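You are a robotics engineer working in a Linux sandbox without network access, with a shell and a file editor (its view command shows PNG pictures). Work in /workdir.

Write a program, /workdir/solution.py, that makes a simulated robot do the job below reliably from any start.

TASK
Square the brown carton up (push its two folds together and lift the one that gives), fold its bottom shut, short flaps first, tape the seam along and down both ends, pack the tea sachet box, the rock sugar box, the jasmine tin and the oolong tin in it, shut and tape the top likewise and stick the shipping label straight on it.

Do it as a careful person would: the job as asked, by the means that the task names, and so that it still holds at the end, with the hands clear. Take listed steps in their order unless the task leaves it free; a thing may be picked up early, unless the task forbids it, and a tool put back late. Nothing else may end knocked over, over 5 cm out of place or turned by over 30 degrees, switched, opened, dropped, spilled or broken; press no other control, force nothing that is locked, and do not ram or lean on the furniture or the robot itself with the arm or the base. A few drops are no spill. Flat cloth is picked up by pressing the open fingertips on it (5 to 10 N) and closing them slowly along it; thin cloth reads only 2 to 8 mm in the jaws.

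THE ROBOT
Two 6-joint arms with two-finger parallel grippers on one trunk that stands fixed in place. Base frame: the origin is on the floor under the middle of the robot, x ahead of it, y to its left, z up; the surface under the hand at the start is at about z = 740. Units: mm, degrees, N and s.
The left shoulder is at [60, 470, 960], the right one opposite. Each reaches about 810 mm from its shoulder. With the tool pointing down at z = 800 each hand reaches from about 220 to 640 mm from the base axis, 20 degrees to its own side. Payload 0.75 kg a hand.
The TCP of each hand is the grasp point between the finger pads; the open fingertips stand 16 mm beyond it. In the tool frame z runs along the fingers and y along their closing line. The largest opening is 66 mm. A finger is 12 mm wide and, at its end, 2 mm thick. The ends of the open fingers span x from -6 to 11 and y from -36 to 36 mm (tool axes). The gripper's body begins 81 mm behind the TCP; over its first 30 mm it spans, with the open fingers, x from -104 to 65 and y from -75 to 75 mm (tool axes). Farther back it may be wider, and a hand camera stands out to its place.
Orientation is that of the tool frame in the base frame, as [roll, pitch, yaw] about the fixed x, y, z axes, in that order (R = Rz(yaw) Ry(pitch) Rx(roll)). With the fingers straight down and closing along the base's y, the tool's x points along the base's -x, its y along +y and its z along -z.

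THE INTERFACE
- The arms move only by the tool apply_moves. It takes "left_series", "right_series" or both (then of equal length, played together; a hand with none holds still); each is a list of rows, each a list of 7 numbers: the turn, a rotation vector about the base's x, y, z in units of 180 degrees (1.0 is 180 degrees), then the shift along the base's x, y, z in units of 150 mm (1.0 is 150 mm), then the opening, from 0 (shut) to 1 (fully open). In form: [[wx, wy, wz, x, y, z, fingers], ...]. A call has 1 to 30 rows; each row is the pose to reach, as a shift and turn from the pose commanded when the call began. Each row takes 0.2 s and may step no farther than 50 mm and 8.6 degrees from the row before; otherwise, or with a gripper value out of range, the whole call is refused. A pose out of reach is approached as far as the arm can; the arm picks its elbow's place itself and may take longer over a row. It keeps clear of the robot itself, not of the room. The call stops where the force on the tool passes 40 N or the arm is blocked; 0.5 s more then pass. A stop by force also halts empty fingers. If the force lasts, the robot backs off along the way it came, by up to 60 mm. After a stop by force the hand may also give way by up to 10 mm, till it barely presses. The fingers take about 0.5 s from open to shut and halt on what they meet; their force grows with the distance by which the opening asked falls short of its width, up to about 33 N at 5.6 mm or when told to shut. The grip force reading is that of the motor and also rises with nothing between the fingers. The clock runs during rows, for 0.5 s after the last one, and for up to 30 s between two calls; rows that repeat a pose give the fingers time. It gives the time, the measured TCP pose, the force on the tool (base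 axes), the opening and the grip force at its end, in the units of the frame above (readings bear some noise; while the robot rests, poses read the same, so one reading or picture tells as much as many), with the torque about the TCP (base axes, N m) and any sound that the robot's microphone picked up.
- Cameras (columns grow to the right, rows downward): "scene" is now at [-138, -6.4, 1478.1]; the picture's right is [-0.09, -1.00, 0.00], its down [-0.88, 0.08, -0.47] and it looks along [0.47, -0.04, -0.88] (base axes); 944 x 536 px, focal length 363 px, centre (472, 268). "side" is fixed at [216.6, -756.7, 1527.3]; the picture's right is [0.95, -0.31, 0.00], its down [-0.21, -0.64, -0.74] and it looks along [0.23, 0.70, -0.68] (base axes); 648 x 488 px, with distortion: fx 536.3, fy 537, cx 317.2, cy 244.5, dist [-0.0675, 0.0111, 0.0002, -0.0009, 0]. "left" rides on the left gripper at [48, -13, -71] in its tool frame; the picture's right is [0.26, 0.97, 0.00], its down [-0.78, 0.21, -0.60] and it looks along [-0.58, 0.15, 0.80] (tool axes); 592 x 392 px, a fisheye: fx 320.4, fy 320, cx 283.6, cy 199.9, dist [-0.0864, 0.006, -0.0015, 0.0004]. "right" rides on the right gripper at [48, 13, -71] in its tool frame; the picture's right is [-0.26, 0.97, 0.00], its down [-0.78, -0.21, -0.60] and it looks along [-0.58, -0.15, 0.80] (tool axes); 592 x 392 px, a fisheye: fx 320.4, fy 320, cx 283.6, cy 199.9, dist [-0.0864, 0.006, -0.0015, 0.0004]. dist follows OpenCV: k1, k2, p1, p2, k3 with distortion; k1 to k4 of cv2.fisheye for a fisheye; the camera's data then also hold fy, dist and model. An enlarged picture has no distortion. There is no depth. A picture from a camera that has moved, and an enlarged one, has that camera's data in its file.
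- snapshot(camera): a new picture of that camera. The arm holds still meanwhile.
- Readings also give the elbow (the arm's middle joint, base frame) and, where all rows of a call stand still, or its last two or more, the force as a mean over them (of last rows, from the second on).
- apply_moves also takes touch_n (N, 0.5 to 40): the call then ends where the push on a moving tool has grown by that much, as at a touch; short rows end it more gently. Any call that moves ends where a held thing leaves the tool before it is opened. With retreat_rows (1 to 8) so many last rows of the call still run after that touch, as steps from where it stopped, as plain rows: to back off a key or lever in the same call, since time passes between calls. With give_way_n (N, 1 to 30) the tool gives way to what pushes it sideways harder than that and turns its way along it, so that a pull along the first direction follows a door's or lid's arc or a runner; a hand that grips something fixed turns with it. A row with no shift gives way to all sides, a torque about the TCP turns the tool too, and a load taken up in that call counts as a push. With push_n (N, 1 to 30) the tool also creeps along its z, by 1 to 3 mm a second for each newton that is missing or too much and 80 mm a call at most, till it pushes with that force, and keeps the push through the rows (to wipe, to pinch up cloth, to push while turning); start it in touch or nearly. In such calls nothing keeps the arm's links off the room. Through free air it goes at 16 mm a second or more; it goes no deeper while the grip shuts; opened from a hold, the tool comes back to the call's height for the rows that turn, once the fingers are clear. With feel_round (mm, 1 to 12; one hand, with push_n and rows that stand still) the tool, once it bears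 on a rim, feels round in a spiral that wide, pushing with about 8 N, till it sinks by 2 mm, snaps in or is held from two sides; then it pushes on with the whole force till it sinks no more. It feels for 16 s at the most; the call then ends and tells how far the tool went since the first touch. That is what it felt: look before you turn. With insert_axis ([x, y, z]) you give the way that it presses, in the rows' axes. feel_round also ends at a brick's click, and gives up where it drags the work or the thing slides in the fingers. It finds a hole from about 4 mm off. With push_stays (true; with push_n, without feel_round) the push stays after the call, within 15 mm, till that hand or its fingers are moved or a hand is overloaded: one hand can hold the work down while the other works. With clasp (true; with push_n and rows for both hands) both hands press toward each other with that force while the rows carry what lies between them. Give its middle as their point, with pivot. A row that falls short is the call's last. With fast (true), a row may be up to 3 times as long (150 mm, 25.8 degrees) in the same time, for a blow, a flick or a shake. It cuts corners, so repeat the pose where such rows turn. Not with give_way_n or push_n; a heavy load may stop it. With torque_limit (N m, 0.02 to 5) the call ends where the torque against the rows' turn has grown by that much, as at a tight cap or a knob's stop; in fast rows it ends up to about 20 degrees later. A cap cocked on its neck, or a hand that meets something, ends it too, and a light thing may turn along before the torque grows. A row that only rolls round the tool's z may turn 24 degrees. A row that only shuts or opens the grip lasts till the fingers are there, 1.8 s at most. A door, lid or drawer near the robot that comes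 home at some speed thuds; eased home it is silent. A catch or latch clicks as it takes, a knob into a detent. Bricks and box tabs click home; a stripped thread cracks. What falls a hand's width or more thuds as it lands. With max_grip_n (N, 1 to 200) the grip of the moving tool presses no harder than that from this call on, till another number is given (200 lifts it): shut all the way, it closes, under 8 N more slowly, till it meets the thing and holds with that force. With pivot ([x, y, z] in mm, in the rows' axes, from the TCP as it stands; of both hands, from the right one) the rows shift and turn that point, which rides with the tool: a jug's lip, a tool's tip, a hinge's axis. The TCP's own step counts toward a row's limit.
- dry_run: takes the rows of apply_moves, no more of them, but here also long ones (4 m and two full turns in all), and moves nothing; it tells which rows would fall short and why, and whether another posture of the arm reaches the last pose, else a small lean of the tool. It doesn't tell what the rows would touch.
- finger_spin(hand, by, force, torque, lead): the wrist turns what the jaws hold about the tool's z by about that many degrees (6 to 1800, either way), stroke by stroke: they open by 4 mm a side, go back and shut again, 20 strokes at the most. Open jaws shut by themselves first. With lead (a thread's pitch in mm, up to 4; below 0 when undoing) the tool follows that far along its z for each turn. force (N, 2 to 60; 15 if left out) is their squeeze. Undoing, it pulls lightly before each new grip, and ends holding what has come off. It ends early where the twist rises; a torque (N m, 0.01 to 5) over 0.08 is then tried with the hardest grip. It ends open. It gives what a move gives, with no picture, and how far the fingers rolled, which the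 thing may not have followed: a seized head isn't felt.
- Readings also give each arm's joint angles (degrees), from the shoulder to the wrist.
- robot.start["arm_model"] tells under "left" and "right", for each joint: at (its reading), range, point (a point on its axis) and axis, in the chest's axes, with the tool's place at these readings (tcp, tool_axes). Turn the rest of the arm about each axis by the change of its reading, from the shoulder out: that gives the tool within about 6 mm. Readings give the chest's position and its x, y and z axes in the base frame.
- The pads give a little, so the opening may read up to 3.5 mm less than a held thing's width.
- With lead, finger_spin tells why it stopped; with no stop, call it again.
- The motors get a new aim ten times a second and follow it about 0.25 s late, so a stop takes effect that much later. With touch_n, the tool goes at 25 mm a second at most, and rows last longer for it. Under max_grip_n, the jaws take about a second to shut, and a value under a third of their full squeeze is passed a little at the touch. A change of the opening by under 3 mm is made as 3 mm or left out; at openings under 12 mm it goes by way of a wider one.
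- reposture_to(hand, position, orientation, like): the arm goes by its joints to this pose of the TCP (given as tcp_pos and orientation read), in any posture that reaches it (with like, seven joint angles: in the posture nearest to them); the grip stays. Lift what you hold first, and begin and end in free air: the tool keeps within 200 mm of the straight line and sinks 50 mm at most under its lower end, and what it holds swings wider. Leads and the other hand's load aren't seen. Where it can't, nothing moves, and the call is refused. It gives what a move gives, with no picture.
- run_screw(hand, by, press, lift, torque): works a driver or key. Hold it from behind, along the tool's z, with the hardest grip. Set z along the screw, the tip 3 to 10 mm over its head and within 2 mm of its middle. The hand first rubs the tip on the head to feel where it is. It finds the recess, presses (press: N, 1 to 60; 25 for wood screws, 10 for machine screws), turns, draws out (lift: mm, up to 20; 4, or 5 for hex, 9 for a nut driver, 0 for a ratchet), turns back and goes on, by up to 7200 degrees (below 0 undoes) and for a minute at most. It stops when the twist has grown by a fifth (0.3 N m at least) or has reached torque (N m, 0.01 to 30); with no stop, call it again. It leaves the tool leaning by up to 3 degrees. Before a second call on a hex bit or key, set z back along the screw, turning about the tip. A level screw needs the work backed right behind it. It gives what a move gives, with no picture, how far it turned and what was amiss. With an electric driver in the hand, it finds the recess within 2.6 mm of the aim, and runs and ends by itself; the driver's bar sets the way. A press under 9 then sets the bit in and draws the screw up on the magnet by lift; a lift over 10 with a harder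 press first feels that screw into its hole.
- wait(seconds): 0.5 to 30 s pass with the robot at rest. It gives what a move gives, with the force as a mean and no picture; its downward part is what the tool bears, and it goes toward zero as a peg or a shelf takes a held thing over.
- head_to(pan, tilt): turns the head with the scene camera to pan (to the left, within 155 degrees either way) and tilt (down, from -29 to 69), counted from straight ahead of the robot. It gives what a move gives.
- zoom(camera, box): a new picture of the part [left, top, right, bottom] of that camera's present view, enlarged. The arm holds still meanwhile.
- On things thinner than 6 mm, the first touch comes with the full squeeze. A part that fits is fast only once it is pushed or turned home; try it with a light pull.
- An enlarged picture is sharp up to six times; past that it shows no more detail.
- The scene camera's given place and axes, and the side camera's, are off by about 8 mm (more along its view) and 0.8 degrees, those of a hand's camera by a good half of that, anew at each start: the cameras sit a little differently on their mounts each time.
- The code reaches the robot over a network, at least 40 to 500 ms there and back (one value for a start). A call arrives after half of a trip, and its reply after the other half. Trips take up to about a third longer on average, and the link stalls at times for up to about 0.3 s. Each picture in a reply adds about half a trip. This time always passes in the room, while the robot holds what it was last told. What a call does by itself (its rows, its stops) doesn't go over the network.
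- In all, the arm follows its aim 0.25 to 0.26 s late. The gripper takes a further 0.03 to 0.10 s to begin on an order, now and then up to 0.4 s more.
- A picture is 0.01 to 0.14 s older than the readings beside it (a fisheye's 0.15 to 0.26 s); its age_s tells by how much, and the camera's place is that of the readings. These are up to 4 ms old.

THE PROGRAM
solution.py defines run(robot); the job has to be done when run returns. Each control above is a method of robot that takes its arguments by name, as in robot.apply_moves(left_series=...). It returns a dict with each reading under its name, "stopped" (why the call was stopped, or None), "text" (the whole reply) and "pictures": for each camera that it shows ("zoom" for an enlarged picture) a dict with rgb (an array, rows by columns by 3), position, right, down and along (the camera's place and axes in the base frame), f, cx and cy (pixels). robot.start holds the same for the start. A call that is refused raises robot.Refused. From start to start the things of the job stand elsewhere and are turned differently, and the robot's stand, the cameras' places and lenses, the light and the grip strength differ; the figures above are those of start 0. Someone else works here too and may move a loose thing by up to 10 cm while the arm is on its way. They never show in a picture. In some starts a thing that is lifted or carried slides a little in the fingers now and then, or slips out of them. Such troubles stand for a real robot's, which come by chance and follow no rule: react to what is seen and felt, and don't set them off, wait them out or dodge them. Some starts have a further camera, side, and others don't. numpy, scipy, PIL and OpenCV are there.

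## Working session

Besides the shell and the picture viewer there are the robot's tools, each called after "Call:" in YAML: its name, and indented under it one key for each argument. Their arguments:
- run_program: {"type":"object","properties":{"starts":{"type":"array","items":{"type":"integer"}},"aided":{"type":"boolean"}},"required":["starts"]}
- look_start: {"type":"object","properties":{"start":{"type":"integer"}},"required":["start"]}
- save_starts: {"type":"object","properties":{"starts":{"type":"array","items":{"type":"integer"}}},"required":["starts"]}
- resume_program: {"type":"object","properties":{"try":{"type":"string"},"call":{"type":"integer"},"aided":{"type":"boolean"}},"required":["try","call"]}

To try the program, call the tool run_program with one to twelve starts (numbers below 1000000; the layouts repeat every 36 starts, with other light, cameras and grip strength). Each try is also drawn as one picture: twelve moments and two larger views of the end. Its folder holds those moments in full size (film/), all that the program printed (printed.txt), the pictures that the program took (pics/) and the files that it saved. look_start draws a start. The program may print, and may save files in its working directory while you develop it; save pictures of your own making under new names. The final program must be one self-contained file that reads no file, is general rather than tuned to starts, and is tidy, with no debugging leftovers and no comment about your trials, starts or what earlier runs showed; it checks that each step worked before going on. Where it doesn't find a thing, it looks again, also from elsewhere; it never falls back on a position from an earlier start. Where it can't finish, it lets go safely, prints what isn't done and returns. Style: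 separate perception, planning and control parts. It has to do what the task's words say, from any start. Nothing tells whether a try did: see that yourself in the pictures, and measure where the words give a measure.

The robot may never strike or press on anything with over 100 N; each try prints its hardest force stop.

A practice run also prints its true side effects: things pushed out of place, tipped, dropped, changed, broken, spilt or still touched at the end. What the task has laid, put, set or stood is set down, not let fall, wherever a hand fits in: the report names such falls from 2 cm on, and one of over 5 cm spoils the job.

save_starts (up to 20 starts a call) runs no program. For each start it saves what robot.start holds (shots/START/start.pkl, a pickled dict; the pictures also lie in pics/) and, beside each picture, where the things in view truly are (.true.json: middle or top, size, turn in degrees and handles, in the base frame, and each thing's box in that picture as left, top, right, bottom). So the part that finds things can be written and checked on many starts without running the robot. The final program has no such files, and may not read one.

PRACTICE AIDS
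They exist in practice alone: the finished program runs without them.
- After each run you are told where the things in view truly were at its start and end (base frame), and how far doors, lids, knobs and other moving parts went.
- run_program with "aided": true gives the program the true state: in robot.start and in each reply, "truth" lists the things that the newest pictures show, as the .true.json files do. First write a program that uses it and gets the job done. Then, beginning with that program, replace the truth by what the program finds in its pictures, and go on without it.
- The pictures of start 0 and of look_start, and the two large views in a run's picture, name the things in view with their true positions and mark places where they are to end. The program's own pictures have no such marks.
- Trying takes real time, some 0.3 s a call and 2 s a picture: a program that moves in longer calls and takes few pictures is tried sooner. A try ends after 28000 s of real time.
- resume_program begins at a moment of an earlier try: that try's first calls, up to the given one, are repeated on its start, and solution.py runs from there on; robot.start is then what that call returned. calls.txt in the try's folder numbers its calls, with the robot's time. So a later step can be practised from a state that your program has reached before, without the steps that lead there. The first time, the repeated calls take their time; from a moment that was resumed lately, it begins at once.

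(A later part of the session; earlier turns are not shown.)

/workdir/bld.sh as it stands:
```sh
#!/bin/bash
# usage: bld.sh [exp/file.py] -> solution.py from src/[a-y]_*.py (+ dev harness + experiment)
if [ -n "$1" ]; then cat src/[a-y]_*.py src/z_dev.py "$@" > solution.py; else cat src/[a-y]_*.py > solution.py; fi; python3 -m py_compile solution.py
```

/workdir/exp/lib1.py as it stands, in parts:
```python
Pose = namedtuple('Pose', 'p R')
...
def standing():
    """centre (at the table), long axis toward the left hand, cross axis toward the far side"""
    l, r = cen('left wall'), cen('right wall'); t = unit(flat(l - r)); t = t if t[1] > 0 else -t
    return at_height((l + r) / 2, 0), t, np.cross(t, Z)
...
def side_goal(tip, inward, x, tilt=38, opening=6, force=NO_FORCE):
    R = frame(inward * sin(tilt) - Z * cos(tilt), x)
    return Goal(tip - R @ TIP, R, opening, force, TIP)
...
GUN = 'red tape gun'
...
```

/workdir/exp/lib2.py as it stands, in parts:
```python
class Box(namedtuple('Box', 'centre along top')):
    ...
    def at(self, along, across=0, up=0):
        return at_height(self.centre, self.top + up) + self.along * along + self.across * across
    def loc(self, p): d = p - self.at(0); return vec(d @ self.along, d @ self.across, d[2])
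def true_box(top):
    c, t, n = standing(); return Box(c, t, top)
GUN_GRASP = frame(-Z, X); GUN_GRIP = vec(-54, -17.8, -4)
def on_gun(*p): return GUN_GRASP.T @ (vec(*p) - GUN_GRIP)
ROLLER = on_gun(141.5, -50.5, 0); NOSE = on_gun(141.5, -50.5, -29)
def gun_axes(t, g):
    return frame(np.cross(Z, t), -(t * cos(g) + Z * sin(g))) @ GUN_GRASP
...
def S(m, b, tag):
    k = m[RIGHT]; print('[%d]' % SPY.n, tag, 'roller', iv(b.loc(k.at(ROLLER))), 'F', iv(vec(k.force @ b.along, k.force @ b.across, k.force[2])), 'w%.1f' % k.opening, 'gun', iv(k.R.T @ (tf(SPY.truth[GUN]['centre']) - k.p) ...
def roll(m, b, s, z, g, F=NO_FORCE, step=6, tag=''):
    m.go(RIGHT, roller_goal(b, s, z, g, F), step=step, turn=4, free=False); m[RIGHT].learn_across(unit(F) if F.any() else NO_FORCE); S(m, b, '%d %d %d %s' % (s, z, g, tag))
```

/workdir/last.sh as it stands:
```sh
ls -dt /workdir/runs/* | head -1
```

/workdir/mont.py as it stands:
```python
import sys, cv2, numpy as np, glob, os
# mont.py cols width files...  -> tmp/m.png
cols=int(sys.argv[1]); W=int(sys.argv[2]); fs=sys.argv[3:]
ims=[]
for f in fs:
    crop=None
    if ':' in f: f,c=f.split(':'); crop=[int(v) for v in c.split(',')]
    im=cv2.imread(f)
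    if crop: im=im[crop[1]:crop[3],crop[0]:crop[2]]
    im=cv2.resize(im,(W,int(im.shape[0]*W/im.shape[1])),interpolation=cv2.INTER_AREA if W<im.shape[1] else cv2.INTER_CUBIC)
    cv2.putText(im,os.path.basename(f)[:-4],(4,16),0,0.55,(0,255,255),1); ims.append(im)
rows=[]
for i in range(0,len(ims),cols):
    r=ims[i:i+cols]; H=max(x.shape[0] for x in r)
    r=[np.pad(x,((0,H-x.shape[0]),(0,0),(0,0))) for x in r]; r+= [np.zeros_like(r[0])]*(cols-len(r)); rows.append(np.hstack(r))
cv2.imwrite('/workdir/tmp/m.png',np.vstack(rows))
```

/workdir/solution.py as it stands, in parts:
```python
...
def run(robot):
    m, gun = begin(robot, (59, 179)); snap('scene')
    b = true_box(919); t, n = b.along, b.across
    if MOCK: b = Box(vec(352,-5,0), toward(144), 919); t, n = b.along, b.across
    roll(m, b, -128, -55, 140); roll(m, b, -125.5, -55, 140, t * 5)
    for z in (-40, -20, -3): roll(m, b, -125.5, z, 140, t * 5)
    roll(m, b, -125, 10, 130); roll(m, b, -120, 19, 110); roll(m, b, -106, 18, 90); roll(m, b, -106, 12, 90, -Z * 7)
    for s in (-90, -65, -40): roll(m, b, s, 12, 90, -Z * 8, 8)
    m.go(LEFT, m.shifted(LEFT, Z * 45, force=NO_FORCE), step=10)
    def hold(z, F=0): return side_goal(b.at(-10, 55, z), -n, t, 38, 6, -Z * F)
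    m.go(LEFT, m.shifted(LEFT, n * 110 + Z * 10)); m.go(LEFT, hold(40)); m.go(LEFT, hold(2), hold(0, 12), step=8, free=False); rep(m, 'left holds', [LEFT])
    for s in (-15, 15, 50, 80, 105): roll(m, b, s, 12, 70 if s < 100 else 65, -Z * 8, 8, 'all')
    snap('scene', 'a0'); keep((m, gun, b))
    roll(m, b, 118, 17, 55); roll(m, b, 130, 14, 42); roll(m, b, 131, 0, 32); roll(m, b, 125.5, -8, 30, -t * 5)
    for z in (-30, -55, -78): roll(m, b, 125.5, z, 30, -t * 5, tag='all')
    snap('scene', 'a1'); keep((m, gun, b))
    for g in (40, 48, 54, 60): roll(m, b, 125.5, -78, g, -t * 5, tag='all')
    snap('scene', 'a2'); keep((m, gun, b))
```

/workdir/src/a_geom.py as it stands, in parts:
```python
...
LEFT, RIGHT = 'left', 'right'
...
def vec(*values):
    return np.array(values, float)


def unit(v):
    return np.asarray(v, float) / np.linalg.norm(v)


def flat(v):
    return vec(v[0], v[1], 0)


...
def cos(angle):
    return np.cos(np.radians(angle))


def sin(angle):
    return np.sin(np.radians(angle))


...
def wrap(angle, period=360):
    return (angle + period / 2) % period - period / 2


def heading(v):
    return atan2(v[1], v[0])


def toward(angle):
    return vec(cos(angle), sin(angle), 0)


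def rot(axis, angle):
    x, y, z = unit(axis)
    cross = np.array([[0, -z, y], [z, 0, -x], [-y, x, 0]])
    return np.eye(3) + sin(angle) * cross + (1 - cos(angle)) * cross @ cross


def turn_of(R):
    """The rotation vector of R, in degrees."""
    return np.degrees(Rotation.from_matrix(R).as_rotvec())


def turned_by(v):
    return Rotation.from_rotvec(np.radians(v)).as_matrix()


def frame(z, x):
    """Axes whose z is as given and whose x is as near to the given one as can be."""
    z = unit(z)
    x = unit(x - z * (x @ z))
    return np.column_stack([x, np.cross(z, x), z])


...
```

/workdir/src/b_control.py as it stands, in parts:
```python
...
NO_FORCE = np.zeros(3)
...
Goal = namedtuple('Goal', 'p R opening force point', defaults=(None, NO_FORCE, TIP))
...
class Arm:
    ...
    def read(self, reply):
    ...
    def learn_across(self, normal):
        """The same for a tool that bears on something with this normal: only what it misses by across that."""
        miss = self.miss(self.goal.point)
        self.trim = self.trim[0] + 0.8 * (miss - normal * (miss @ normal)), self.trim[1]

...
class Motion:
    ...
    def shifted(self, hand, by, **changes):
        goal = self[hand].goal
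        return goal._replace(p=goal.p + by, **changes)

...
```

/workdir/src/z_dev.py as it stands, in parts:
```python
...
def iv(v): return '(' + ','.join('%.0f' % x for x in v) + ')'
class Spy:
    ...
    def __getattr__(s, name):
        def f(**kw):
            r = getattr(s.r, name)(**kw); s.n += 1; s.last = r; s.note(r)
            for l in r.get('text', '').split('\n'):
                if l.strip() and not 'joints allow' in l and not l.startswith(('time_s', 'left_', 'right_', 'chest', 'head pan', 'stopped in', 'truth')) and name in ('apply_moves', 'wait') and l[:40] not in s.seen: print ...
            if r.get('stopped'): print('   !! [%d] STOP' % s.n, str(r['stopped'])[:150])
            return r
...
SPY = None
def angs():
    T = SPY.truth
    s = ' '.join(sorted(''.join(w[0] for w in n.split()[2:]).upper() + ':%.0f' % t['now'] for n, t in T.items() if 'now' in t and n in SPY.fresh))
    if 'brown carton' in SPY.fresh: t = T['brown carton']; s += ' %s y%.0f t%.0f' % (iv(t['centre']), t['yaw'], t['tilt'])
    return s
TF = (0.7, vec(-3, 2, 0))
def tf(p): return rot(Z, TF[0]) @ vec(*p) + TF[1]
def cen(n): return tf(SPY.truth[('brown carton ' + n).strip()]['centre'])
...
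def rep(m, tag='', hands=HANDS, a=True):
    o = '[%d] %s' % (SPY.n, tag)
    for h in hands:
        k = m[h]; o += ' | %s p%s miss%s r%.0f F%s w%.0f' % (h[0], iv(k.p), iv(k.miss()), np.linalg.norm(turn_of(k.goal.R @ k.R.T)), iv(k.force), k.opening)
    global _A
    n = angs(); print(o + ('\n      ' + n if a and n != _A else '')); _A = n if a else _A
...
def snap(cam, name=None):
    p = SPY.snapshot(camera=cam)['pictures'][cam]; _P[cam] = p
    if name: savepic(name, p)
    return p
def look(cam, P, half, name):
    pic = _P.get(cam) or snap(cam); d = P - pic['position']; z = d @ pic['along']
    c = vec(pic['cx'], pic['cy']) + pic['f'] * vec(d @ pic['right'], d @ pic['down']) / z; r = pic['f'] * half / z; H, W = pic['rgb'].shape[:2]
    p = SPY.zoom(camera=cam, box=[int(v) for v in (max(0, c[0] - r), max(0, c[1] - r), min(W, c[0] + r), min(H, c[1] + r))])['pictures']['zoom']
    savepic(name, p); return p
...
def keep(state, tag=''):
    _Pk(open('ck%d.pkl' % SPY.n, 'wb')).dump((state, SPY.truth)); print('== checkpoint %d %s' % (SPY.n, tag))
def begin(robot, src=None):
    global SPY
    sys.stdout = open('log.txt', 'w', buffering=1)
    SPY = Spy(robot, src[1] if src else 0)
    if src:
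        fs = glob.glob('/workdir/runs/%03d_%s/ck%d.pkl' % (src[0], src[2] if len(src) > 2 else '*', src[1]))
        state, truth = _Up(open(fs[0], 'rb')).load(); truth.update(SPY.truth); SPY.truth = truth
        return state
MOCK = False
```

View /workdir/tmp/m.png

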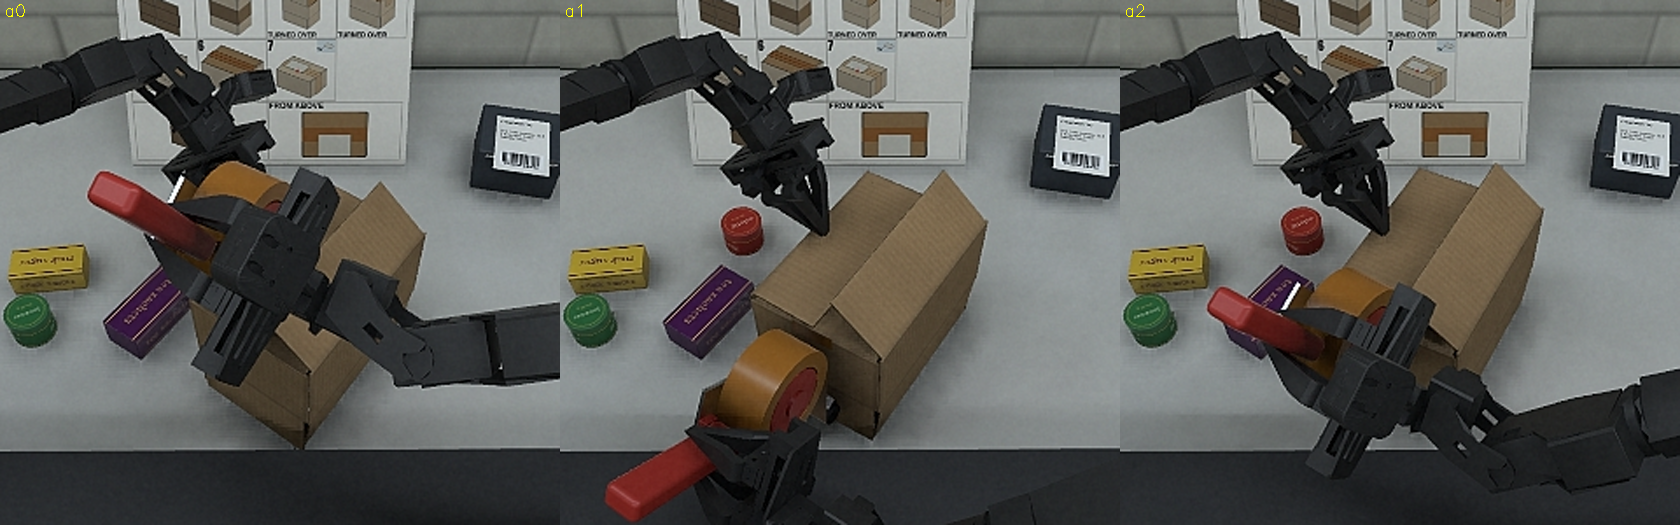

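```bash
cd /workdir; grep -l "rip" runs/*/log.txt; for r in 052 053 057; do echo == $r; grep -v "^      [A-Z]" runs/${r}_start31/log.txt | cut -c1-170 | tail -22; done; cat exp/f10.py | head -30
```

```text
runs/013_start5/log.txt
runs/023_start5/log.txt
runs/032_start31/log.txt
runs/052_start31/log.txt
runs/056_start31/log.txt
runs/057_start31/log.txt
runs/058_start31/log.txt
runs/059_start31/log.txt
runs/060_start31/log.txt
== 052
[176] -132 | r p(612,-79,968) miss(1,-0,6) r1 F(8,3,-6) w22
      gun(585,-72,914) y166 t88 in tool (-58,18,-0) roller(462,-41,857) []
[177] -126 | r p(609,-81,969) miss(-2,4,4) r1 F(9,2,-6) w22
      gun(583,-74,915) y166 t88 in tool (-58,18,0) roller(460,-43,857) []
[178] -120 | r p(600,-74,967) miss(1,-1,6) r1 F(7,2,-7) w22
      gun(574,-68,913) y166 t88 in tool (-58,18,0) roller(451,-37,856) []
[181] -40 | r p(602,-74,981) miss(2,-2,8) r1 F(0,1,-7) w22
      gun(575,-68,926) y166 t87 in tool (-59,19,-1) roller(452,-36,870) []
[182] -20 | r p(602,-74,1001) miss(2,-2,7) r1 F(0,0,-7) w22
      gun(575,-68,947) y166 t88 in tool (-58,18,0) roller(452,-37,890) []
[183] 0 | r p(603,-74,1022) miss(1,-2,7) r1 F(-0,-1,-7) w22
      gun(577,-68,968) y166 t88 in tool (-57,19,0) roller(453,-37,911) []
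[185] corner | r p(518,-51,1100) miss(-1,-1,6) r1 F(5,3,-4) w22
      gun(517,-53,1043) y171 t88 in tool (-55,14,-2) roller(441,-33,927) []
[186] -90 | r p(489,-44,1101) miss(-4,1,5) r2 F(7,2,-5) w22
      gun(492,-48,1045) y-178 t88 in tool (-55,12,-2) roller(429,-33,921) []
   !! [187] heard: rip
[187] -60 | r p(465,-40,1103) miss(-9,5,4) r4 F(10,2,-4) w23
      gun(474,-45,1047) y-102 t88 in tool (-54,16,-1) roller(411,-29,920) []
[188] -30 | r p(438,-33,1103) miss(-11,7,4) r5 F(10,2,-4) w25
      gun(453,-41,1048) y-25 t89 in tool (-53,22,-1) roller(387,-24,920) []
== checkpoint 190 
== 053
   !! [192] stops so far: 2, the hardest at 45 N
[192] back | r p(502,-46,1105) miss(1,-1,3) r1 F(-4,-1,-4) w22
      gun(505,-49,1044) y165 t90 in tool (-60,14,-0) roller(438,-35,926) []
[193] back | r p(489,-41,1134) miss(-0,-2,6) r1 F(1,-0,-6) w22
      gun(509,-48,1080) y-16 t90 in tool (-57,12,0) roller(486,-47,944) []
   !! [197] heard: snap
[197] back | r p(490,-40,1203) miss(-1,-3,6) r1 F(1,0,-6) w22
      gun(512,-47,1151) y-14 t90 in tool (-56,14,0) roller(488,-46,1013) []
== 057
      gun(583,-172,916) y140 t92 in tool (-46,17,-2) roller(468,-81,863) [] (-2,-2,37)
== checkpoint 191 
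[192] on | r p(582,-159,958) miss(1,-2,2) r0 F(8,-2,-6) w22
      gun(564,-155,914) y140 t92 in tool (-46,19,-1) roller(448,-65,861) [] (-1,1,37)
   !! [193] heard: rip
[193] -35 | r p(580,-156,972) miss(3,-5,8) r1 F(4,-5,-8) w22
      gun(563,-154,927) y141 t91 in tool (-45,20,-1) roller(446,-64,873) [] (-2,-0,36)
[194] -15 | r p(580,-155,994) miss(3,-7,6) r1 F(4,-3,-8) w22
      gun(564,-153,949) y141 t92 in tool (-45,20,-1) roller(446,-63,895) [] (-1,-2,36)
[195] 0 | r p(580,-155,1009) miss(3,-7,6) r1 F(4,-3,-7) w22
      gun(564,-153,964) y140 t92 in tool (-45,21,-1) roller(446,-63,911) [] (-1,-2,35)
[197] corner | r p(486,-86,1088) miss(-7,-1,28) r3 F(6,2,-6) w22
      gun(499,-105,1041) y149 t90 in tool (-46,20,1) roller(439,-67,905) [] (-0,-2,33)
[198] -90 | r p(473,-79,1078) miss(-14,6,39) r6 F(8,-0,-4) w22
      gun(489,-101,1032) y-81 t89 in tool (-45,22,1) roller(431,-69,892) [] (-2,-0,34)
[199] -60 | r p(449,-61,1077) miss(-14,6,40) r6 F(9,-2,-5) w24
      gun(471,-87,1032) y-45 t89 in tool (-44,28,1) roller(409,-53,891) [] (-2,-0,34)
[200] -30 | r p(427,-46,1077) miss(-17,8,40) r7 F(10,-2,-6) w27
      gun(455,-75,1035) y-41 t89 in tool (-41,33,2) roller(390,-40,890) [] (-3,0,35)
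== checkpoint 203 
[204] left off | l p(281,52,995) miss(1,1,-0) r0 F(0,-0,-1) w52 | r p(417,-38,1077) miss(-6,-1,40) r5 F(5,1,-5) w24
== checkpoint 205 
def run(robot):
    m = begin(robot, (52, 190)); snap('scene')
    c, t, n = standing(); H = 919
    def P(s, z): return c + t * s + Z * (H + z)
    def S(tag): rep(m, tag, [RIGHT]); print('     ', gun_state(m))
    m.go(RIGHT, gun_goal(P(-140, 10), t, 100), step=6, free=False); S('back')
    m.go(RIGHT, gun_goal(P(-190, 30), t, 80), step=6, free=False); S('back')
    look('side', P(-160, 10), 110, 'a0'); look('scene', P(-160, 10), 110, 'a1')
    m.go(RIGHT, gun_goal(P(-190, 100), t, 80), step=6, free=False); S('back')
    look('side', P(-160, 50), 110, 'a2'); look('scene', P(-160, 50), 110, 'a3')
```

```bash
cd /workdir; python3 - <<'E'
s=open('exp/lib2.py').read()
s=s.replace("if GUN in SPY.fresh else '', 'LF'","if GUN in SPY.fresh else '', 'y%.0f t%.0f' % (SPY.truth[GUN]['yaw'], SPY.truth[GUN]['tilt']), 'tool h%.0f e%.0f' % (heading(k.R[:, 2]), np.degrees(np.arcsin(k.R[2, 2]))), 'LF'")
open('exp/lib2.py','w').write(s)
E
cat > exp/h3.py <<'E'
def run(robot):
    m, gun = begin(robot, (59, 179)); snap('scene')
    b = true_box(919); t, n = b.along, b.across; print(b, heading(t))
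    if MOCK: b = Box(vec(352,-5,0), toward(144), 919); t, n = b.along, b.across
    roll(m, b, -133, -60, 140); roll(m, b, -128, -60, 140, t * 3); look('side', b.at(-125, 0, -50), 60, 'a0'); snap('right', 'a1')
    roll(m, b, -128, -60, 140, t * 6)
    roll(m, b, -128, -50, 140, t * 6); roll(m, b, -128, -40, 140, t * 8); roll(m, b, -128, -30, 140, t * 8); roll(m, b, -128, -20, 140, t * 8);  look('side', b.at(-125, 0, -30), 60, 'a2'); snap('right', 'a3')
E
./bld.sh exp/lib1.py exp/lib2.py exp/h3.py && python3 mock.py 31 | tail -1
```

```text
mock ok: calls 10 rows 15
```

Call:
resume_program:
  try: "059_start31"
  call: 179
  aided: true

```text
start 31: the program ran to its end; ended at 357 s after 13 calls; force stops 0; side effects: parcel back bottom is still touched; parcel front bottom is still touched; parcel gun is still touched; picture: runs/061_start31/film.png
truly, at the start (base frame, mm): brown carton middle [386.0, -51.0, 742.0], turned -97.0 degrees; tea sachet box middle [402.0, 186.0, 761.0], turned 145.0 degrees; brown carton inside top [342.0, -46.0, 818.0], turned -97.0 degrees; rock sugar box middle [474.0, 331.0, 758.0], turned 97.0 degrees; jasmine tin middle [388.0, 337.0, 761.0], turned 116.0 degrees; oolong tin middle [539.0, 159.0, 761.0], turned 124.0 degrees; shipping label middle [653.0, -323.0, 815.0], turned -103.0 degrees; brown carton back bottom flap middle [280.0, -189.0, 751.0], turned to 0.0 degrees (shut 90.0, open 0.0); brown carton back wall middle [368.0, -200.0, 751.0], turned to 178.0 degrees (shut 90.0, open 0.0); brown carton front bottom flap middle [298.0, -40.0, 742.0], turned to 0.0 degrees (shut 90.0, open 0.0); brown carton left bottom flap middle [306.0, -6.0, 748.0], turned to 0.0 degrees (shut 90.0,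 open 0.0); brown carton left wall middle [390.0, -16.0, 748.0], turned to 2.0 degrees (shut 90.0, open 0.0); brown carton back top flap middle [456.0, -211.0, 751.0], turned to 0.0 degrees (shut 90.0, open 0.0); brown carton front top flap middle [474.0, -62.0, 742.0], turned to 0.0 degrees (shut 90.0, open 0.0); brown carton left top flap middle [475.0, -26.0, 748.0], turned to 0.0 degrees (shut 90.0, open 0.0); red tape gun middle [429.0, -392.0, 769.0], turned -9.0 degrees
truly, at the end (base frame, mm): brown carton middle [306.0, -75.0, 866.0], turned -36.0 degrees; tea sachet box middle [402.0, 186.0, 761.0], turned 145.0 degrees; brown carton inside top [351.0, -12.0, 911.0], turned -36.0 degrees; rock sugar box middle [474.0, 331.0, 758.0], turned 97.0 degrees; jasmine tin middle [388.0, 337.0, 761.0], turned 116.0 degrees; oolong tin middle [539.0, 159.0, 761.0], turned 124.0 degrees; shipping label middle [653.0, -323.0, 815.0], turned -103.0 degrees; brown carton left bottom flap middle [292.0, 29.0, 910.0], turned to 94.2 degrees (shut 90.0, open 0.0); brown carton left wall middle [262.0, 52.0, 866.0], turned to 88.3 degrees (shut 90.0, open 0.0); red tape gun middle [574.0, -147.0, 947.0], turned 141.0 degrees; brown carton front bottom flap middle [328.0, -44.0, 916.0], turned to 90.5 degrees (shut 90.0, open 0.0); brown carton back bottom flap middle [377.0, 17.0, 917.0], turned to 90.4 degrees (shut 90.0, open 0.0); brown carton back wall middle [399.0, 48.0, 866.0], turned to 91.7 degrees (shut 90.0, open 0.0); brown carton left top flap middle [262.0, 52.0, 781.0], turned to 0.0 degrees (shut 90.0, open 0.0); brown carton right bottom flap middle [413.0, -56.0, 912.0], turned to 91.7 degrees (shut 90.0, open 0.0); brown carton front top flap middle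 [309.0, -71.0, 777.0], turned to 6.3 degrees (shut 90.0, open 0.0)
truly, parts that move: brown carton back bottom flap turns from 90 (shut) to 0 (open) degrees: 0 at the start, 0 to 90.4 on the way, 90.4 at the end; brown carton back wall turns from 90 (shut) to 0 (open) degrees: 178 at the start, 91.7 to 178 on the way, 91.7 at the end; brown carton front bottom flap turns from 90 (shut) to 0 (open) degrees: 0 at the start, 0 to 90.5 on the way, 90.5 at the end; brown carton left bottom flap turns from 90 (shut) to 0 (open) degrees: 0 at the start, 0 to 94.2 on the way, 94.2 at the end; brown carton left wall turns from 90 (shut) to 0 (open) degrees: 2 at the start, 2 to 88.3 on the way, 88.3 at the end; brown carton back top flap turns from 90 (shut) to 0 (open) degrees: 0 at the start, 0 to 0 on the way, 0 at the end; brown carton front top flap turns from 90 (shut) to 0 (open) degrees: 0 at the start, 0 to 6.4 on the way, 6.3 at the end; brown carton left top flap turns from 90 (shut) to 0 (open) degrees: 0 at the start, 0 to 0 on the way, 0 at the end
```

```bash
cd /workdir; d=$(./last.sh); cat $d/log.txt; python3 mont.py 2 700 $d/a0.png $d/a2.png $d/a1.png $d/a3.png
```

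```text
Box(centre=array([349.1,  -1.2,   0. ]), along=array([-0.8,  0.5,  0. ]), top=919) 147.23086626144033
[181] -133 -60 140  roller (-133,1,-60) F (-4,5,-7) w22.0 gun (59,-20,-5) y144 t95 tool h57 e0 LF (-2,1,26) 
[182] -128 -60 140  roller (-132,0,-61) F (-8,3,-6) w22.0 gun (59,-21,-3) y143 t96 tool h57 e1 LF (-3,2,28) 
[186] -128 -60 140  roller (-128,-0,-60) F (-11,4,-5) w22.1 gun (58,-22,-3) y141 t95 tool h57 e1 LF (-3,2,26) 
[187] -128 -50 140  roller (-126,-2,-56) F (-8,2,-7) w22.3 gun (58,-24,-3) y142 t95 tool h58 e-0 LF (-2,1,26) 
[188] -128 -40 140  roller (-120,-1,-43) F (-6,-1,-7) w23.2 gun (57,-26,-2) y141 t94 tool h58 e-1 LF (-2,2,26) 
[189] -128 -30 140  roller (-120,2,-30) F (-6,-1,-8) w23.2 gun (57,-26,-2) y141 t94 tool h58 e-0 LF (-3,2,26) 
[190] -128 -20 140  roller (-119,1,-19) F (-6,0,-7) w23.2 gun (57,-26,-2) y141 t94 tool h58 e-0 LF (-4,1,25) 
```

View /workdir/tmp/m.png

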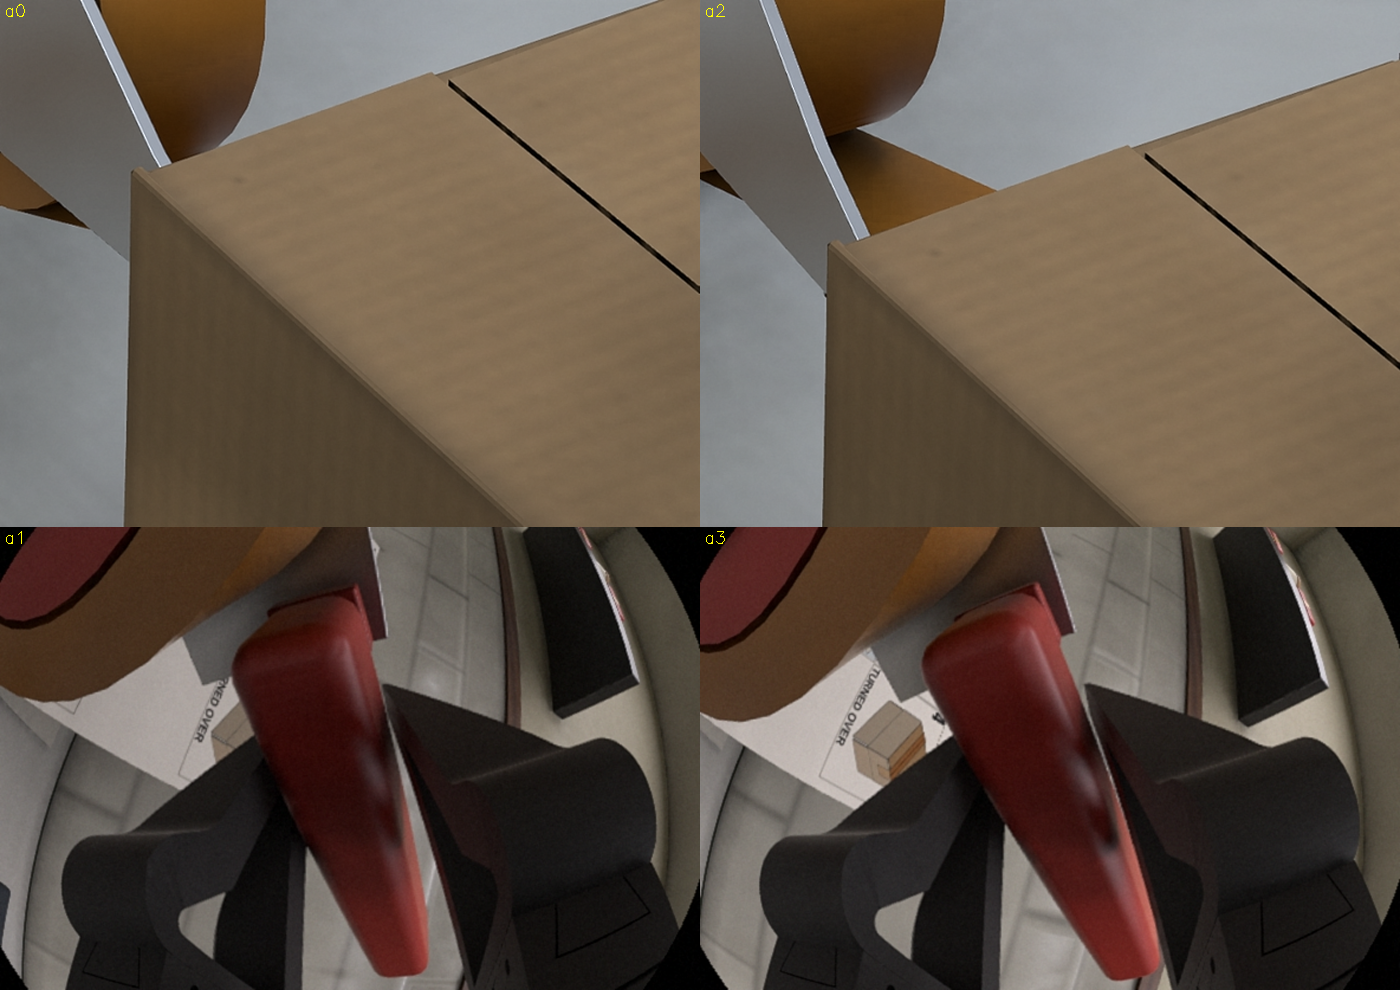

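```bash
cd /workdir; python3 - <<'E'
s=open('exp/lib2.py').read()
s=s.replace("""    c, t, n = standing(); return Box(c, t, top)""","""    T = SPY.truth['brown carton']; t = toward(T['yaw'] + TF[0]); c = cen('') + np.cross(Z, t) * 76.75 * (1 if top < 880 else 1)
    if np.linalg.norm(flat(c - cen('back wall'))) > 100: c = cen('') - np.cross(Z, t) * 76.75
    return Box(flat(c), t if t[1] > 0 else -t, top)""")
open('exp/lib2.py','w').write(s)
s=open('src/z_dev.py').read()
s=s.replace("'ound' not in l else '')","'ound' not in l and 'heard' not in l else '')")
open('src/z_dev.py','w').write(s)
E
cat > exp/h3.py <<'E'
def run(robot):
    m, gun = begin(robot, (59, 179)); snap('scene')
    b = true_box(919); t, n = b.along, b.across; print(b, heading(t))
    def go(z, yaw, F):
        R = rot(Z, yaw) @ gun_axes(t, 140); P = b.at(-129, -4, z)
        m.go(RIGHT, Goal(P - R @ ROLLER, R, 0, t * F, ROLLER), step=6, turn=4, free=False); m[RIGHT].learn_across(t if F else NO_FORCE); S(m, b, '%d yaw %.1f' % (z, yaw))
        return 'rip' in SPY.last.get('text', '')
    go(-80, -4, 0); z = -80
    for yaw in (-4, -2, 0, 2, 4, 6, 8):
        if go(z, yaw, 5): break
        z += 10
        if go(z, yaw, 5): break
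E
./bld.sh exp/lib1.py exp/lib2.py exp/h3.py && python3 mock.py 31 | tail -1
```

```text
mock ok: calls 16 rows 30
```

Call:
resume_program:
  try: "059_start31"
  call: 179
  aided: true

```text
start 31: the program ran to its end; ended at 352 s after 3 calls; force stops 0; side effects: parcel back bottom is still touched; parcel front bottom is still touched; parcel gun is still touched; picture: runs/062_start31/film.png
truly, at the start (base frame, mm): brown carton middle [386.0, -51.0, 742.0], turned -97.0 degrees; tea sachet box middle [402.0, 186.0, 761.0], turned 145.0 degrees; brown carton inside top [342.0, -46.0, 818.0], turned -97.0 degrees; rock sugar box middle [474.0, 331.0, 758.0], turned 97.0 degrees; jasmine tin middle [388.0, 337.0, 761.0], turned 116.0 degrees; oolong tin middle [539.0, 159.0, 761.0], turned 124.0 degrees; shipping label middle [653.0, -323.0, 815.0], turned -103.0 degrees; brown carton back bottom flap middle [280.0, -189.0, 751.0], turned to 0.0 degrees (shut 90.0, open 0.0); brown carton back wall middle [368.0, -200.0, 751.0], turned to 178.0 degrees (shut 90.0, open 0.0); brown carton front bottom flap middle [298.0, -40.0, 742.0], turned to 0.0 degrees (shut 90.0, open 0.0); brown carton left bottom flap middle [306.0, -6.0, 748.0], turned to 0.0 degrees (shut 90.0, open 0.0); brown carton left wall middle [390.0, -16.0, 748.0], turned to 2.0 degrees (shut 90.0, open 0.0); brown carton back top flap middle [456.0, -211.0, 751.0], turned to 0.0 degrees (shut 90.0, open 0.0); brown carton front top flap middle [474.0, -62.0, 742.0], turned to 0.0 degrees (shut 90.0, open 0.0); brown carton left top flap middle [475.0, -26.0, 748.0], turned to 0.0 degrees (shut 90.0, open 0.0); red tape gun middle [429.0, -392.0, 769.0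], turned -9.0 degrees
truly, at the end (base frame, mm): brown carton middle [306.0, -75.0, 866.0], turned -36.0 degrees; tea sachet box middle [402.0, 186.0, 761.0], turned 145.0 degrees; brown carton inside top [351.0, -12.0, 911.0], turned -36.0 degrees; rock sugar box middle [474.0, 331.0, 758.0], turned 97.0 degrees; jasmine tin middle [388.0, 337.0, 761.0], turned 116.0 degrees; oolong tin middle [539.0, 159.0, 761.0], turned 124.0 degrees; shipping label middle [653.0, -323.0, 815.0], turned -103.0 degrees; brown carton left bottom flap middle [292.0, 29.0, 910.0], turned to 94.2 degrees (shut 90.0, open 0.0); brown carton left wall middle [262.0, 52.0, 866.0], turned to 88.3 degrees (shut 90.0, open 0.0); red tape gun middle [558.0, -180.0, 888.0], turned 137.0 degrees; brown carton front bottom flap middle [328.0, -44.0, 916.0], turned to 90.5 degrees (shut 90.0, open 0.0); brown carton back bottom flap middle [377.0, 16.0, 917.0], turned to 90.4 degrees (shut 90.0, open 0.0); brown carton back wall middle [399.0, 48.0, 866.0], turned to 91.7 degrees (shut 90.0, open 0.0); brown carton left top flap middle [262.0, 52.0, 781.0], turned to 0.0 degrees (shut 90.0, open 0.0); brown carton right bottom flap middle [413.0, -56.0, 912.0], turned to 91.7 degrees (shut 90.0, open 0.0); brown carton front top flap middle [309.0, -71.0, 777.0], turned to 6.4 degrees (shut 90.0, open 0.0)
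truly, parts that move: brown carton back bottom flap turns from 90 (shut) to 0 (open) degrees: 0 at the start, 0 to 90.4 on the way, 90.4 at the end; brown carton back wall turns from 90 (shut) to 0 (open) degrees: 178 at the start, 91.7 to 178 on the way, 91.7 at the end; brown carton front bottom flap turns from 90 (shut) to 0 (open) degrees: 0 at the start, 0 to 90.5 on the way, 90.5 at the end; brown carton left bottom flap turns from 90 (shut) to 0 (open) degrees: 0 at the start, 0 to 94.2 on the way, 94.2 at the end; brown carton left wall turns from 90 (shut) to 0 (open) degrees: 2 at the start, 2 to 88.3 on the way, 88.3 at the end; brown carton back top flap turns from 90 (shut) to 0 (open) degrees: 0 at the start, 0 to 0 on the way, 0 at the end; brown carton front top flap turns from 90 (shut) to 0 (open) degrees: 0 at the start, 0 to 6.4 on the way, 6.4 at the end; brown carton left top flap turns from 90 (shut) to 0 (open) degrees: 0 at the start, 0 to 0 on the way, 0 at the end
```

```bash
cd /workdir; d=$(./last.sh); cat $d/log.txt
```

```text
Box(centre=array([348.2,  -6.6,   0. ]), along=array([-0.8,  0.6, -0. ]), top=919) 144.70000000000002
[181] -80 yaw -4.0 roller (-129,-3,-79) F (-3,4,-7) w22.0 gun (59,-20,-3) y137 t95 tool h51 e0 LF (-2,1,26) 
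[182] -80 yaw -4.0 roller (-127,-4,-81) F (-9,3,-6) w22.0 gun (58,-20,-4) y137 t95 tool h51 e0 LF (-4,2,28) 
```

```bash
cd /workdir; sed -i "s/return 'rip' in/return 'heard: rip' in/" exp/h3.py; ./bld.sh exp/lib1.py exp/lib2.py exp/h3.py && python3 mock.py 31 | tail -1
```

```text
mock ok: calls 16 rows 30
```

Call:
resume_program:
  try: "059_start31"
  call: 179
  aided: true

```text
start 31: the program ran to its end; ended at 363 s after 14 calls; force stops 0; side effects: parcel back bottom is still touched; parcel front bottom is still touched; parcel gun is still touched; picture: runs/063_start31/film.png
truly, at the start (base frame, mm): brown carton middle [386.0, -51.0, 742.0], turned -97.0 degrees; tea sachet box middle [402.0, 186.0, 761.0], turned 145.0 degrees; brown carton inside top [342.0, -46.0, 818.0], turned -97.0 degrees; rock sugar box middle [474.0, 331.0, 758.0], turned 97.0 degrees; jasmine tin middle [388.0, 337.0, 761.0], turned 116.0 degrees; oolong tin middle [539.0, 159.0, 761.0], turned 124.0 degrees; shipping label middle [653.0, -323.0, 815.0], turned -103.0 degrees; brown carton back bottom flap middle [280.0, -189.0, 751.0], turned to 0.0 degrees (shut 90.0, open 0.0); brown carton back wall middle [368.0, -200.0, 751.0], turned to 178.0 degrees (shut 90.0, open 0.0); brown carton front bottom flap middle [298.0, -40.0, 742.0], turned to 0.0 degrees (shut 90.0, open 0.0); brown carton left bottom flap middle [306.0, -6.0, 748.0], turned to 0.0 degrees (shut 90.0, open 0.0); brown carton left wall middle [390.0, -16.0, 748.0], turned to 2.0 degrees (shut 90.0, open 0.0); brown carton back top flap middle [456.0, -211.0, 751.0], turned to 0.0 degrees (shut 90.0, open 0.0); brown carton front top flap middle [474.0, -62.0, 742.0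], turned to 0.0 degrees (shut 90.0, open 0.0); brown carton left top flap middle [475.0, -26.0, 748.0], turned to 0.0 degrees (shut 90.0, open 0.0); red tape gun middle [429.0, -392.0, 769.0], turned -9.0 degrees
truly, at the end (base frame, mm): brown carton middle [306.0, -75.0, 866.0], turned -36.0 degrees; tea sachet box middle [402.0, 186.0, 761.0], turned 145.0 degrees; brown carton inside top [351.0, -12.0, 911.0], turned -36.0 degrees; rock sugar box middle [474.0, 331.0, 758.0], turned 97.0 degrees; jasmine tin middle [388.0, 337.0, 761.0], turned 116.0 degrees; oolong tin middle [539.0, 159.0, 761.0], turned 124.0 degrees; shipping label middle [653.0, -323.0, 815.0], turned -103.0 degrees; brown carton left bottom flap middle [292.0, 29.0, 910.0], turned to 94.2 degrees (shut 90.0, open 0.0); brown carton left wall middle [262.0, 52.0, 866.0], turned to 88.3 degrees (shut 90.0, open 0.0); red tape gun middle [575.0, -158.0, 943.0], turned 144.0 degrees; brown carton front bottom flap middle [329.0, -44.0, 916.0], turned to 90.5 degrees (shut 90.0, open 0.0); brown carton back bottom flap middle [377.0, 17.0, 917.0], turned to 90.4 degrees (shut 90.0, open 0.0); brown carton back wall middle [399.0, 48.0, 866.0], turned to 91.7 degrees (shut 90.0, open 0.0); brown carton left top flap middle [262.0, 52.0, 781.0], turned to 0.0 degrees (shut 90.0, open 0.0); brown carton right bottom flap middle [413.0, -56.0, 912.0], turned to 91.7 degrees (shut 90.0, open 0.0); brown carton front top flap middle [309.0, -71.0, 777.0], turned to 6.3 degrees (shut 90.0, open 0.0)
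truly, parts that move: brown carton back bottom flap turns from 90 (shut) to 0 (open) degrees: 0 at the start, 0 to 90.4 on the way, 90.4 at the end; brown carton back wall turns from 90 (shut) to 0 (open) degrees: 178 at the start, 91.7 to 178 on the way, 91.7 at the end; brown carton front bottom flap turns from 90 (shut) to 0 (open) degrees: 0 at the start, 0 to 90.5 on the way, 90.5 at the end; brown carton left bottom flap turns from 90 (shut) to 0 (open) degrees: 0 at the start, 0 to 94.2 on the way, 94.2 at the end; brown carton left wall turns from 90 (shut) to 0 (open) degrees: 2 at the start, 2 to 88.3 on the way, 88.3 at the end; brown carton back top flap turns from 90 (shut) to 0 (open) degrees: 0 at the start, 0 to 0 on the way, 0 at the end; brown carton front top flap turns from 90 (shut) to 0 (open) degrees: 0 at the start, 0 to 6.4 on the way, 6.3 at the end; brown carton left top flap turns from 90 (shut) to 0 (open) degrees: 0 at the start, 0 to 0 on the way, 0 at the end
```

```bash
cd /workdir; d=$(./last.sh); cat $d/log.txt
```

```text
Box(centre=array([348.2,  -6.6,   0. ]), along=array([-0.8,  0.6, -0. ]), top=919) 144.70000000000002
[181] -80 yaw -4.0 roller (-129,-3,-79) F (-3,4,-7) w22.0 gun (58,-20,-3) y137 t95 tool h51 e0 LF (-2,1,26) 
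[182] -80 yaw -4.0 roller (-128,-4,-81) F (-8,2,-6) w22.0 gun (59,-21,-3) y137 t96 tool h51 e0 LF (-3,2,28) 
[183] -70 yaw -4.0 roller (-126,-7,-77) F (-7,1,-8) w22.1 gun (59,-22,-3) y137 t95 tool h51 e-0 LF (-3,1,26) 
[184] -70 yaw -2.0 roller (-125,-4,-64) F (-1,-3,-2) w22.3 gun (58,-22,-3) y137 t96 tool h53 e0 LF (-2,2,26) 
[185] -60 yaw -2.0 roller (-125,-5,-63) F (-3,-0,-8) w22.3 gun (58,-22,-2) y138 t95 tool h53 e-0 LF (-2,1,25) 
[186] -60 yaw 0.0 roller (-125,-2,-55) F (-1,-3,-2) w22.1 gun (58,-22,-2) y138 t96 tool h55 e1 LF (-3,2,26) 
[187] -50 yaw 0.0 roller (-125,-4,-54) F (-2,1,-7) w22.1 gun (59,-22,-2) y139 t95 tool h55 e-0 LF (-2,1,25) 
[188] -50 yaw 2.0 roller (-126,-4,-47) F (1,-3,-3) w22.1 gun (59,-23,-2) y140 t96 tool h57 e0 LF (-3,2,26) 
[189] -40 yaw 2.0 roller (-126,-4,-42) F (-1,-0,-6) w22.1 gun (58,-22,-1) y140 t95 tool h57 e-0 LF (-1,2,25) 
[190] -40 yaw 4.0 roller (-126,-3,-36) F (-1,-3,-4) w22.1 gun (58,-22,-2) y141 t96 tool h59 e1 LF (-3,2,26) 
[191] -30 yaw 4.0 roller (-126,-4,-35) F (-4,-0,-7) w22.1 gun (58,-22,-1) y141 t95 tool h59 e-0 LF (-1,1,25) 
[192] -30 yaw 6.0 roller (-127,-3,-27) F (-1,-3,-2) w22.1 gun (58,-22,-1) y143 t96 tool h61 e1 LF (-3,2,25) 
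   !! [193] heard: rip
[193] -20 yaw 6.0 roller (-127,-5,-23) F (-3,-1,-8) w22.1 gun (58,-23,-1) y144 t95 tool h61 e-0 LF (-2,0,25) 
```

```bash
cd /workdir; ls runs/03[0-3]*/*.png runs/053*/*.png runs/05[78]*/*.png runs/054*/*.png| grep -v film | tr '\n' ' '; python3 mont.py 4 420 runs/053_start31/a0.png runs/053_start31/a1.png runs/053_start31/a2.png runs/053_start31/a3.png $(ls runs/033*/*.png runs/032*/*.png | grep -v film | head -8)
```

```text
runs/031_start31/a0.png runs/031_start31/a1.png runs/031_start31/a2.png runs/031_start31/a3.png runs/031_start31/a4.png runs/032_start31/a0.png runs/032_start31/a1.png runs/032_start31/a2.png runs/033_start31/a0.png runs/033_start31/a1.png runs/033_start31/a2.png runs/033_start31/a3.png runs/053_start31/a0.png runs/053_start31/a1.png runs/053_start31/a2.png runs/053_start31/a3.png runs/054_start31/a0.png runs/054_start31/a1.png runs/054_start31/a2.png runs/054_start31/a3.png runs/057_start31/a0.png runs/057_start31/a1.png runs/057_start31/a2.png runs/057_start31/a3.png runs/058_start31/a0.png runs/058_start31/a1.png runs/058_start31/a2.png 
```

View /workdir/tmp/m.png

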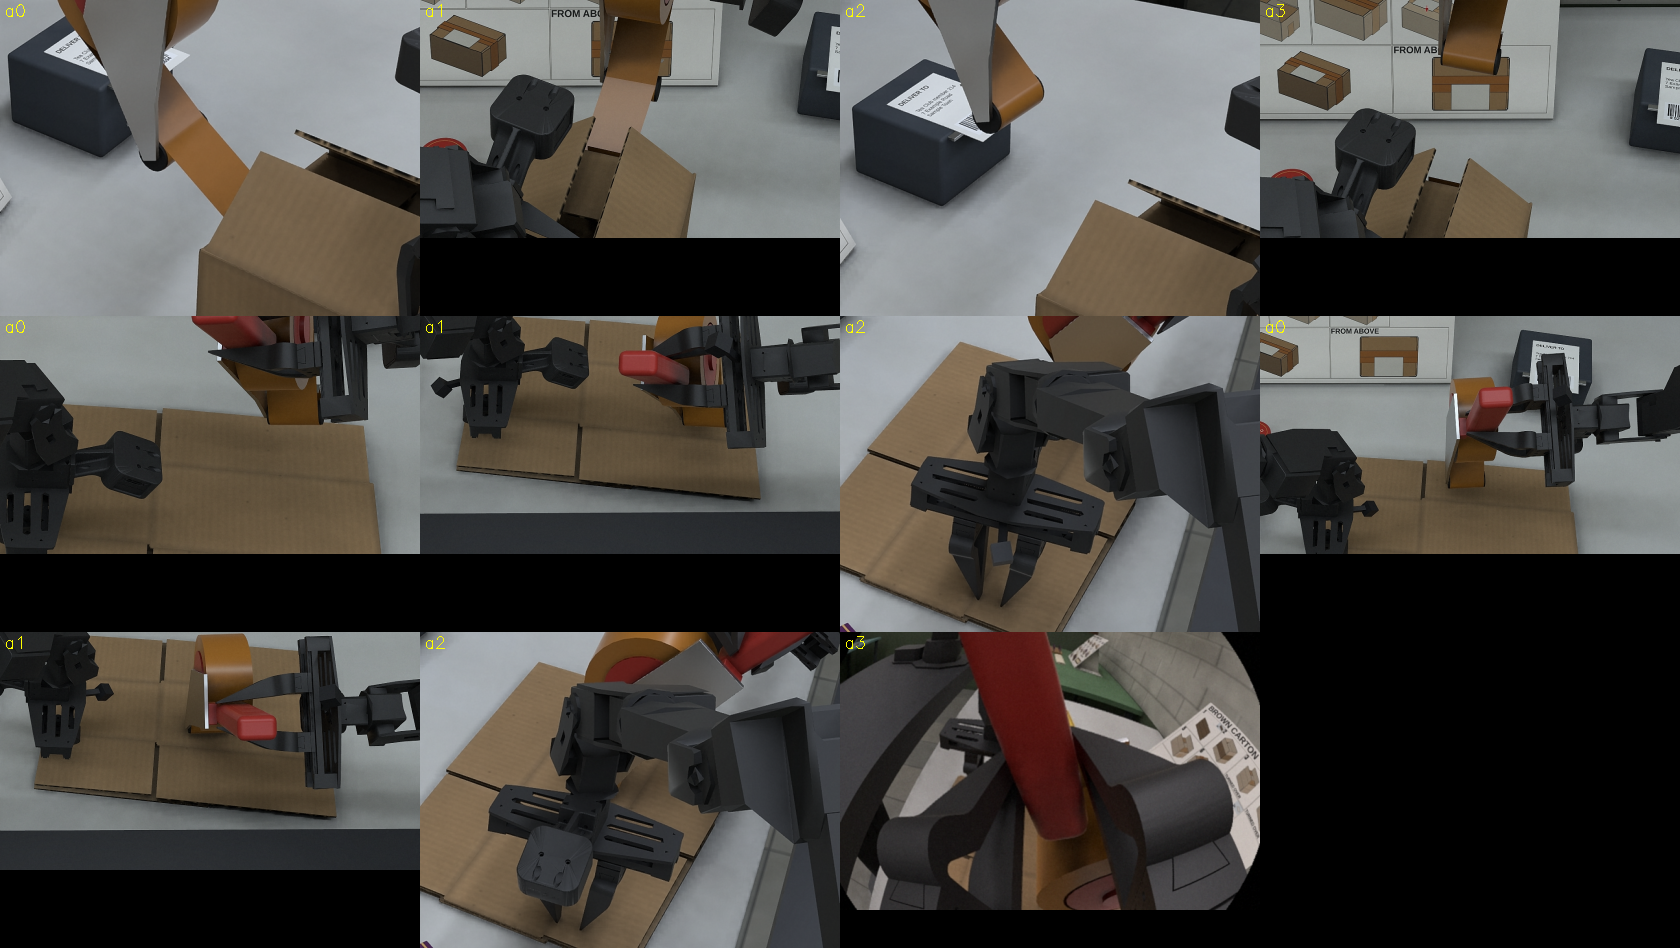

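```bash
cd /workdir; cat >> exp/lib2.py <<'E'
def gun_now():
    """true pose of the gun, robot frame"""
    T = SPY.truth[GUN]; c = tf(T['centre']); d = unit(tf(T['handles'][0]) - c); R0 = SPY.hint
    def res(v):
        R = turned_by(v) @ R0; x = R[:, 0]
        return np.r_[(R @ unit(vec(-93.5, -17.8, 0)) - d) * 57 / 0.5, (np.degrees(np.arccos(R[2, 2])) - T['tilt']) / 0.35, wrap(heading(x) - T['yaw'] - TF[0]) * np.hypot(x[0], x[1]) / 0.35, v / 8]
    return Pose(c, turned_by(optimize.least_squares(res, np.zeros(3)).x) @ R0)
HELD = Pose(on_gun(0, 0, 0), GUN_GRASP.T)
def held_now(m):
    k = m[RIGHT]; SPY.hint = k.R @ HELD.R; g = gun_now(); return Pose(k.R.T @ (g.p - k.p), k.R.T @ g.R)
def roller_goal(b, s, z, g, F=NO_FORCE):
    R = frame(np.cross(Z, b.along), -(b.along * cos(g) + Z * sin(g))) @ HELD.R.T; pt = HELD.p + HELD.R @ vec(141.5, -50.5, 0)
    return Goal(b.at(s, 0, z) - R @ pt, R, 0, F, pt)
def S(m, b, tag):
    k = m[RIGHT]
    if MOCK: return
    h = held_now(m); g = gun_now(); B = np.column_stack([b.along, b.across, Z]); ax = B.T @ g.R[:, 2] * 57.3
    print('[%d]' % SPY.n, tag, 'roller', iv(b.loc(g.p + g.R @ vec(141.5, -50.5, 0))), 'axis t%.0f z%.0f' % (ax[0], ax[2]), 'F', iv(B.T @ k.force), 'held', iv(h.p), iv(turn_of(GUN_GRASP @ h.R)), 'LF', iv(m[LEFT].force), '' if GUN in SPY.fresh else 'STALE', angs()[-24:] if 'all' in tag else '')
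E
cat > exp/h2.py <<'E'
def run(robot):
    global HELD
    m, gun = begin(robot, (59, 179)); snap('scene')
    b = true_box(919); t, n = b.along, b.across
    if not MOCK: HELD = held_now(m)
    roll(m, b, -135, -60, 140); roll(m, b, -127, -60, 140); roll(m, b, -125.5, -60, 140, t * 4)
    for z in (-50, -40, -20, -3): roll(m, b, -125.5, z, 140, t * 4)
    roll(m, b, -125, 10, 130); roll(m, b, -120, 19, 110); roll(m, b, -106, 18, 90)
    if not MOCK: HELD = held_now(m)
    roll(m, b, -106, 12, 90, -Z * 7)
    for s in (-90, -65, -40): roll(m, b, s, 12, 90, -Z * 8, 8)
    m.go(LEFT, m.shifted(LEFT, Z * 45, force=NO_FORCE), step=10)
    def hold(z, F=0): return side_goal(b.at(-10, 55, z), -n, t, 38, 6, -Z * F)
    m.go(LEFT, m.shifted(LEFT, n * 110 + Z * 10)); m.go(LEFT, hold(40)); m.go(LEFT, hold(2), hold(0, 12), step=8, free=False); rep(m, 'left holds', [LEFT])
    for s in (-15, 15, 50, 80, 105): roll(m, b, s, 12, 70 if s < 100 else 65, -Z * 8, 8)
    snap('scene', 'a0'); keep((m, gun, b, HELD))
    roll(m, b, 114, 17, 55); roll(m, b, 130, 14, 42); roll(m, b, 131, 0, 32); roll(m, b, 125.5, -8, 30, -t * 3)
    for z in (-30, -55, -78): roll(m, b, 125.5, z, 30, -t * 3, tag='all')
    snap('scene', 'a1'); keep((m, gun, b, HELD))
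    for g in (40, 48, 54, 60): roll(m, b, 125.5, -78, g, -t * 3, tag='all')
    snap('scene', 'a2'); keep((m, gun, b, HELD))
E
./bld.sh exp/lib1.py exp/lib2.py exp/h2.py && python3 mock.py 31 | tail -1
```

```text
mock ok: calls 38 rows 184
```

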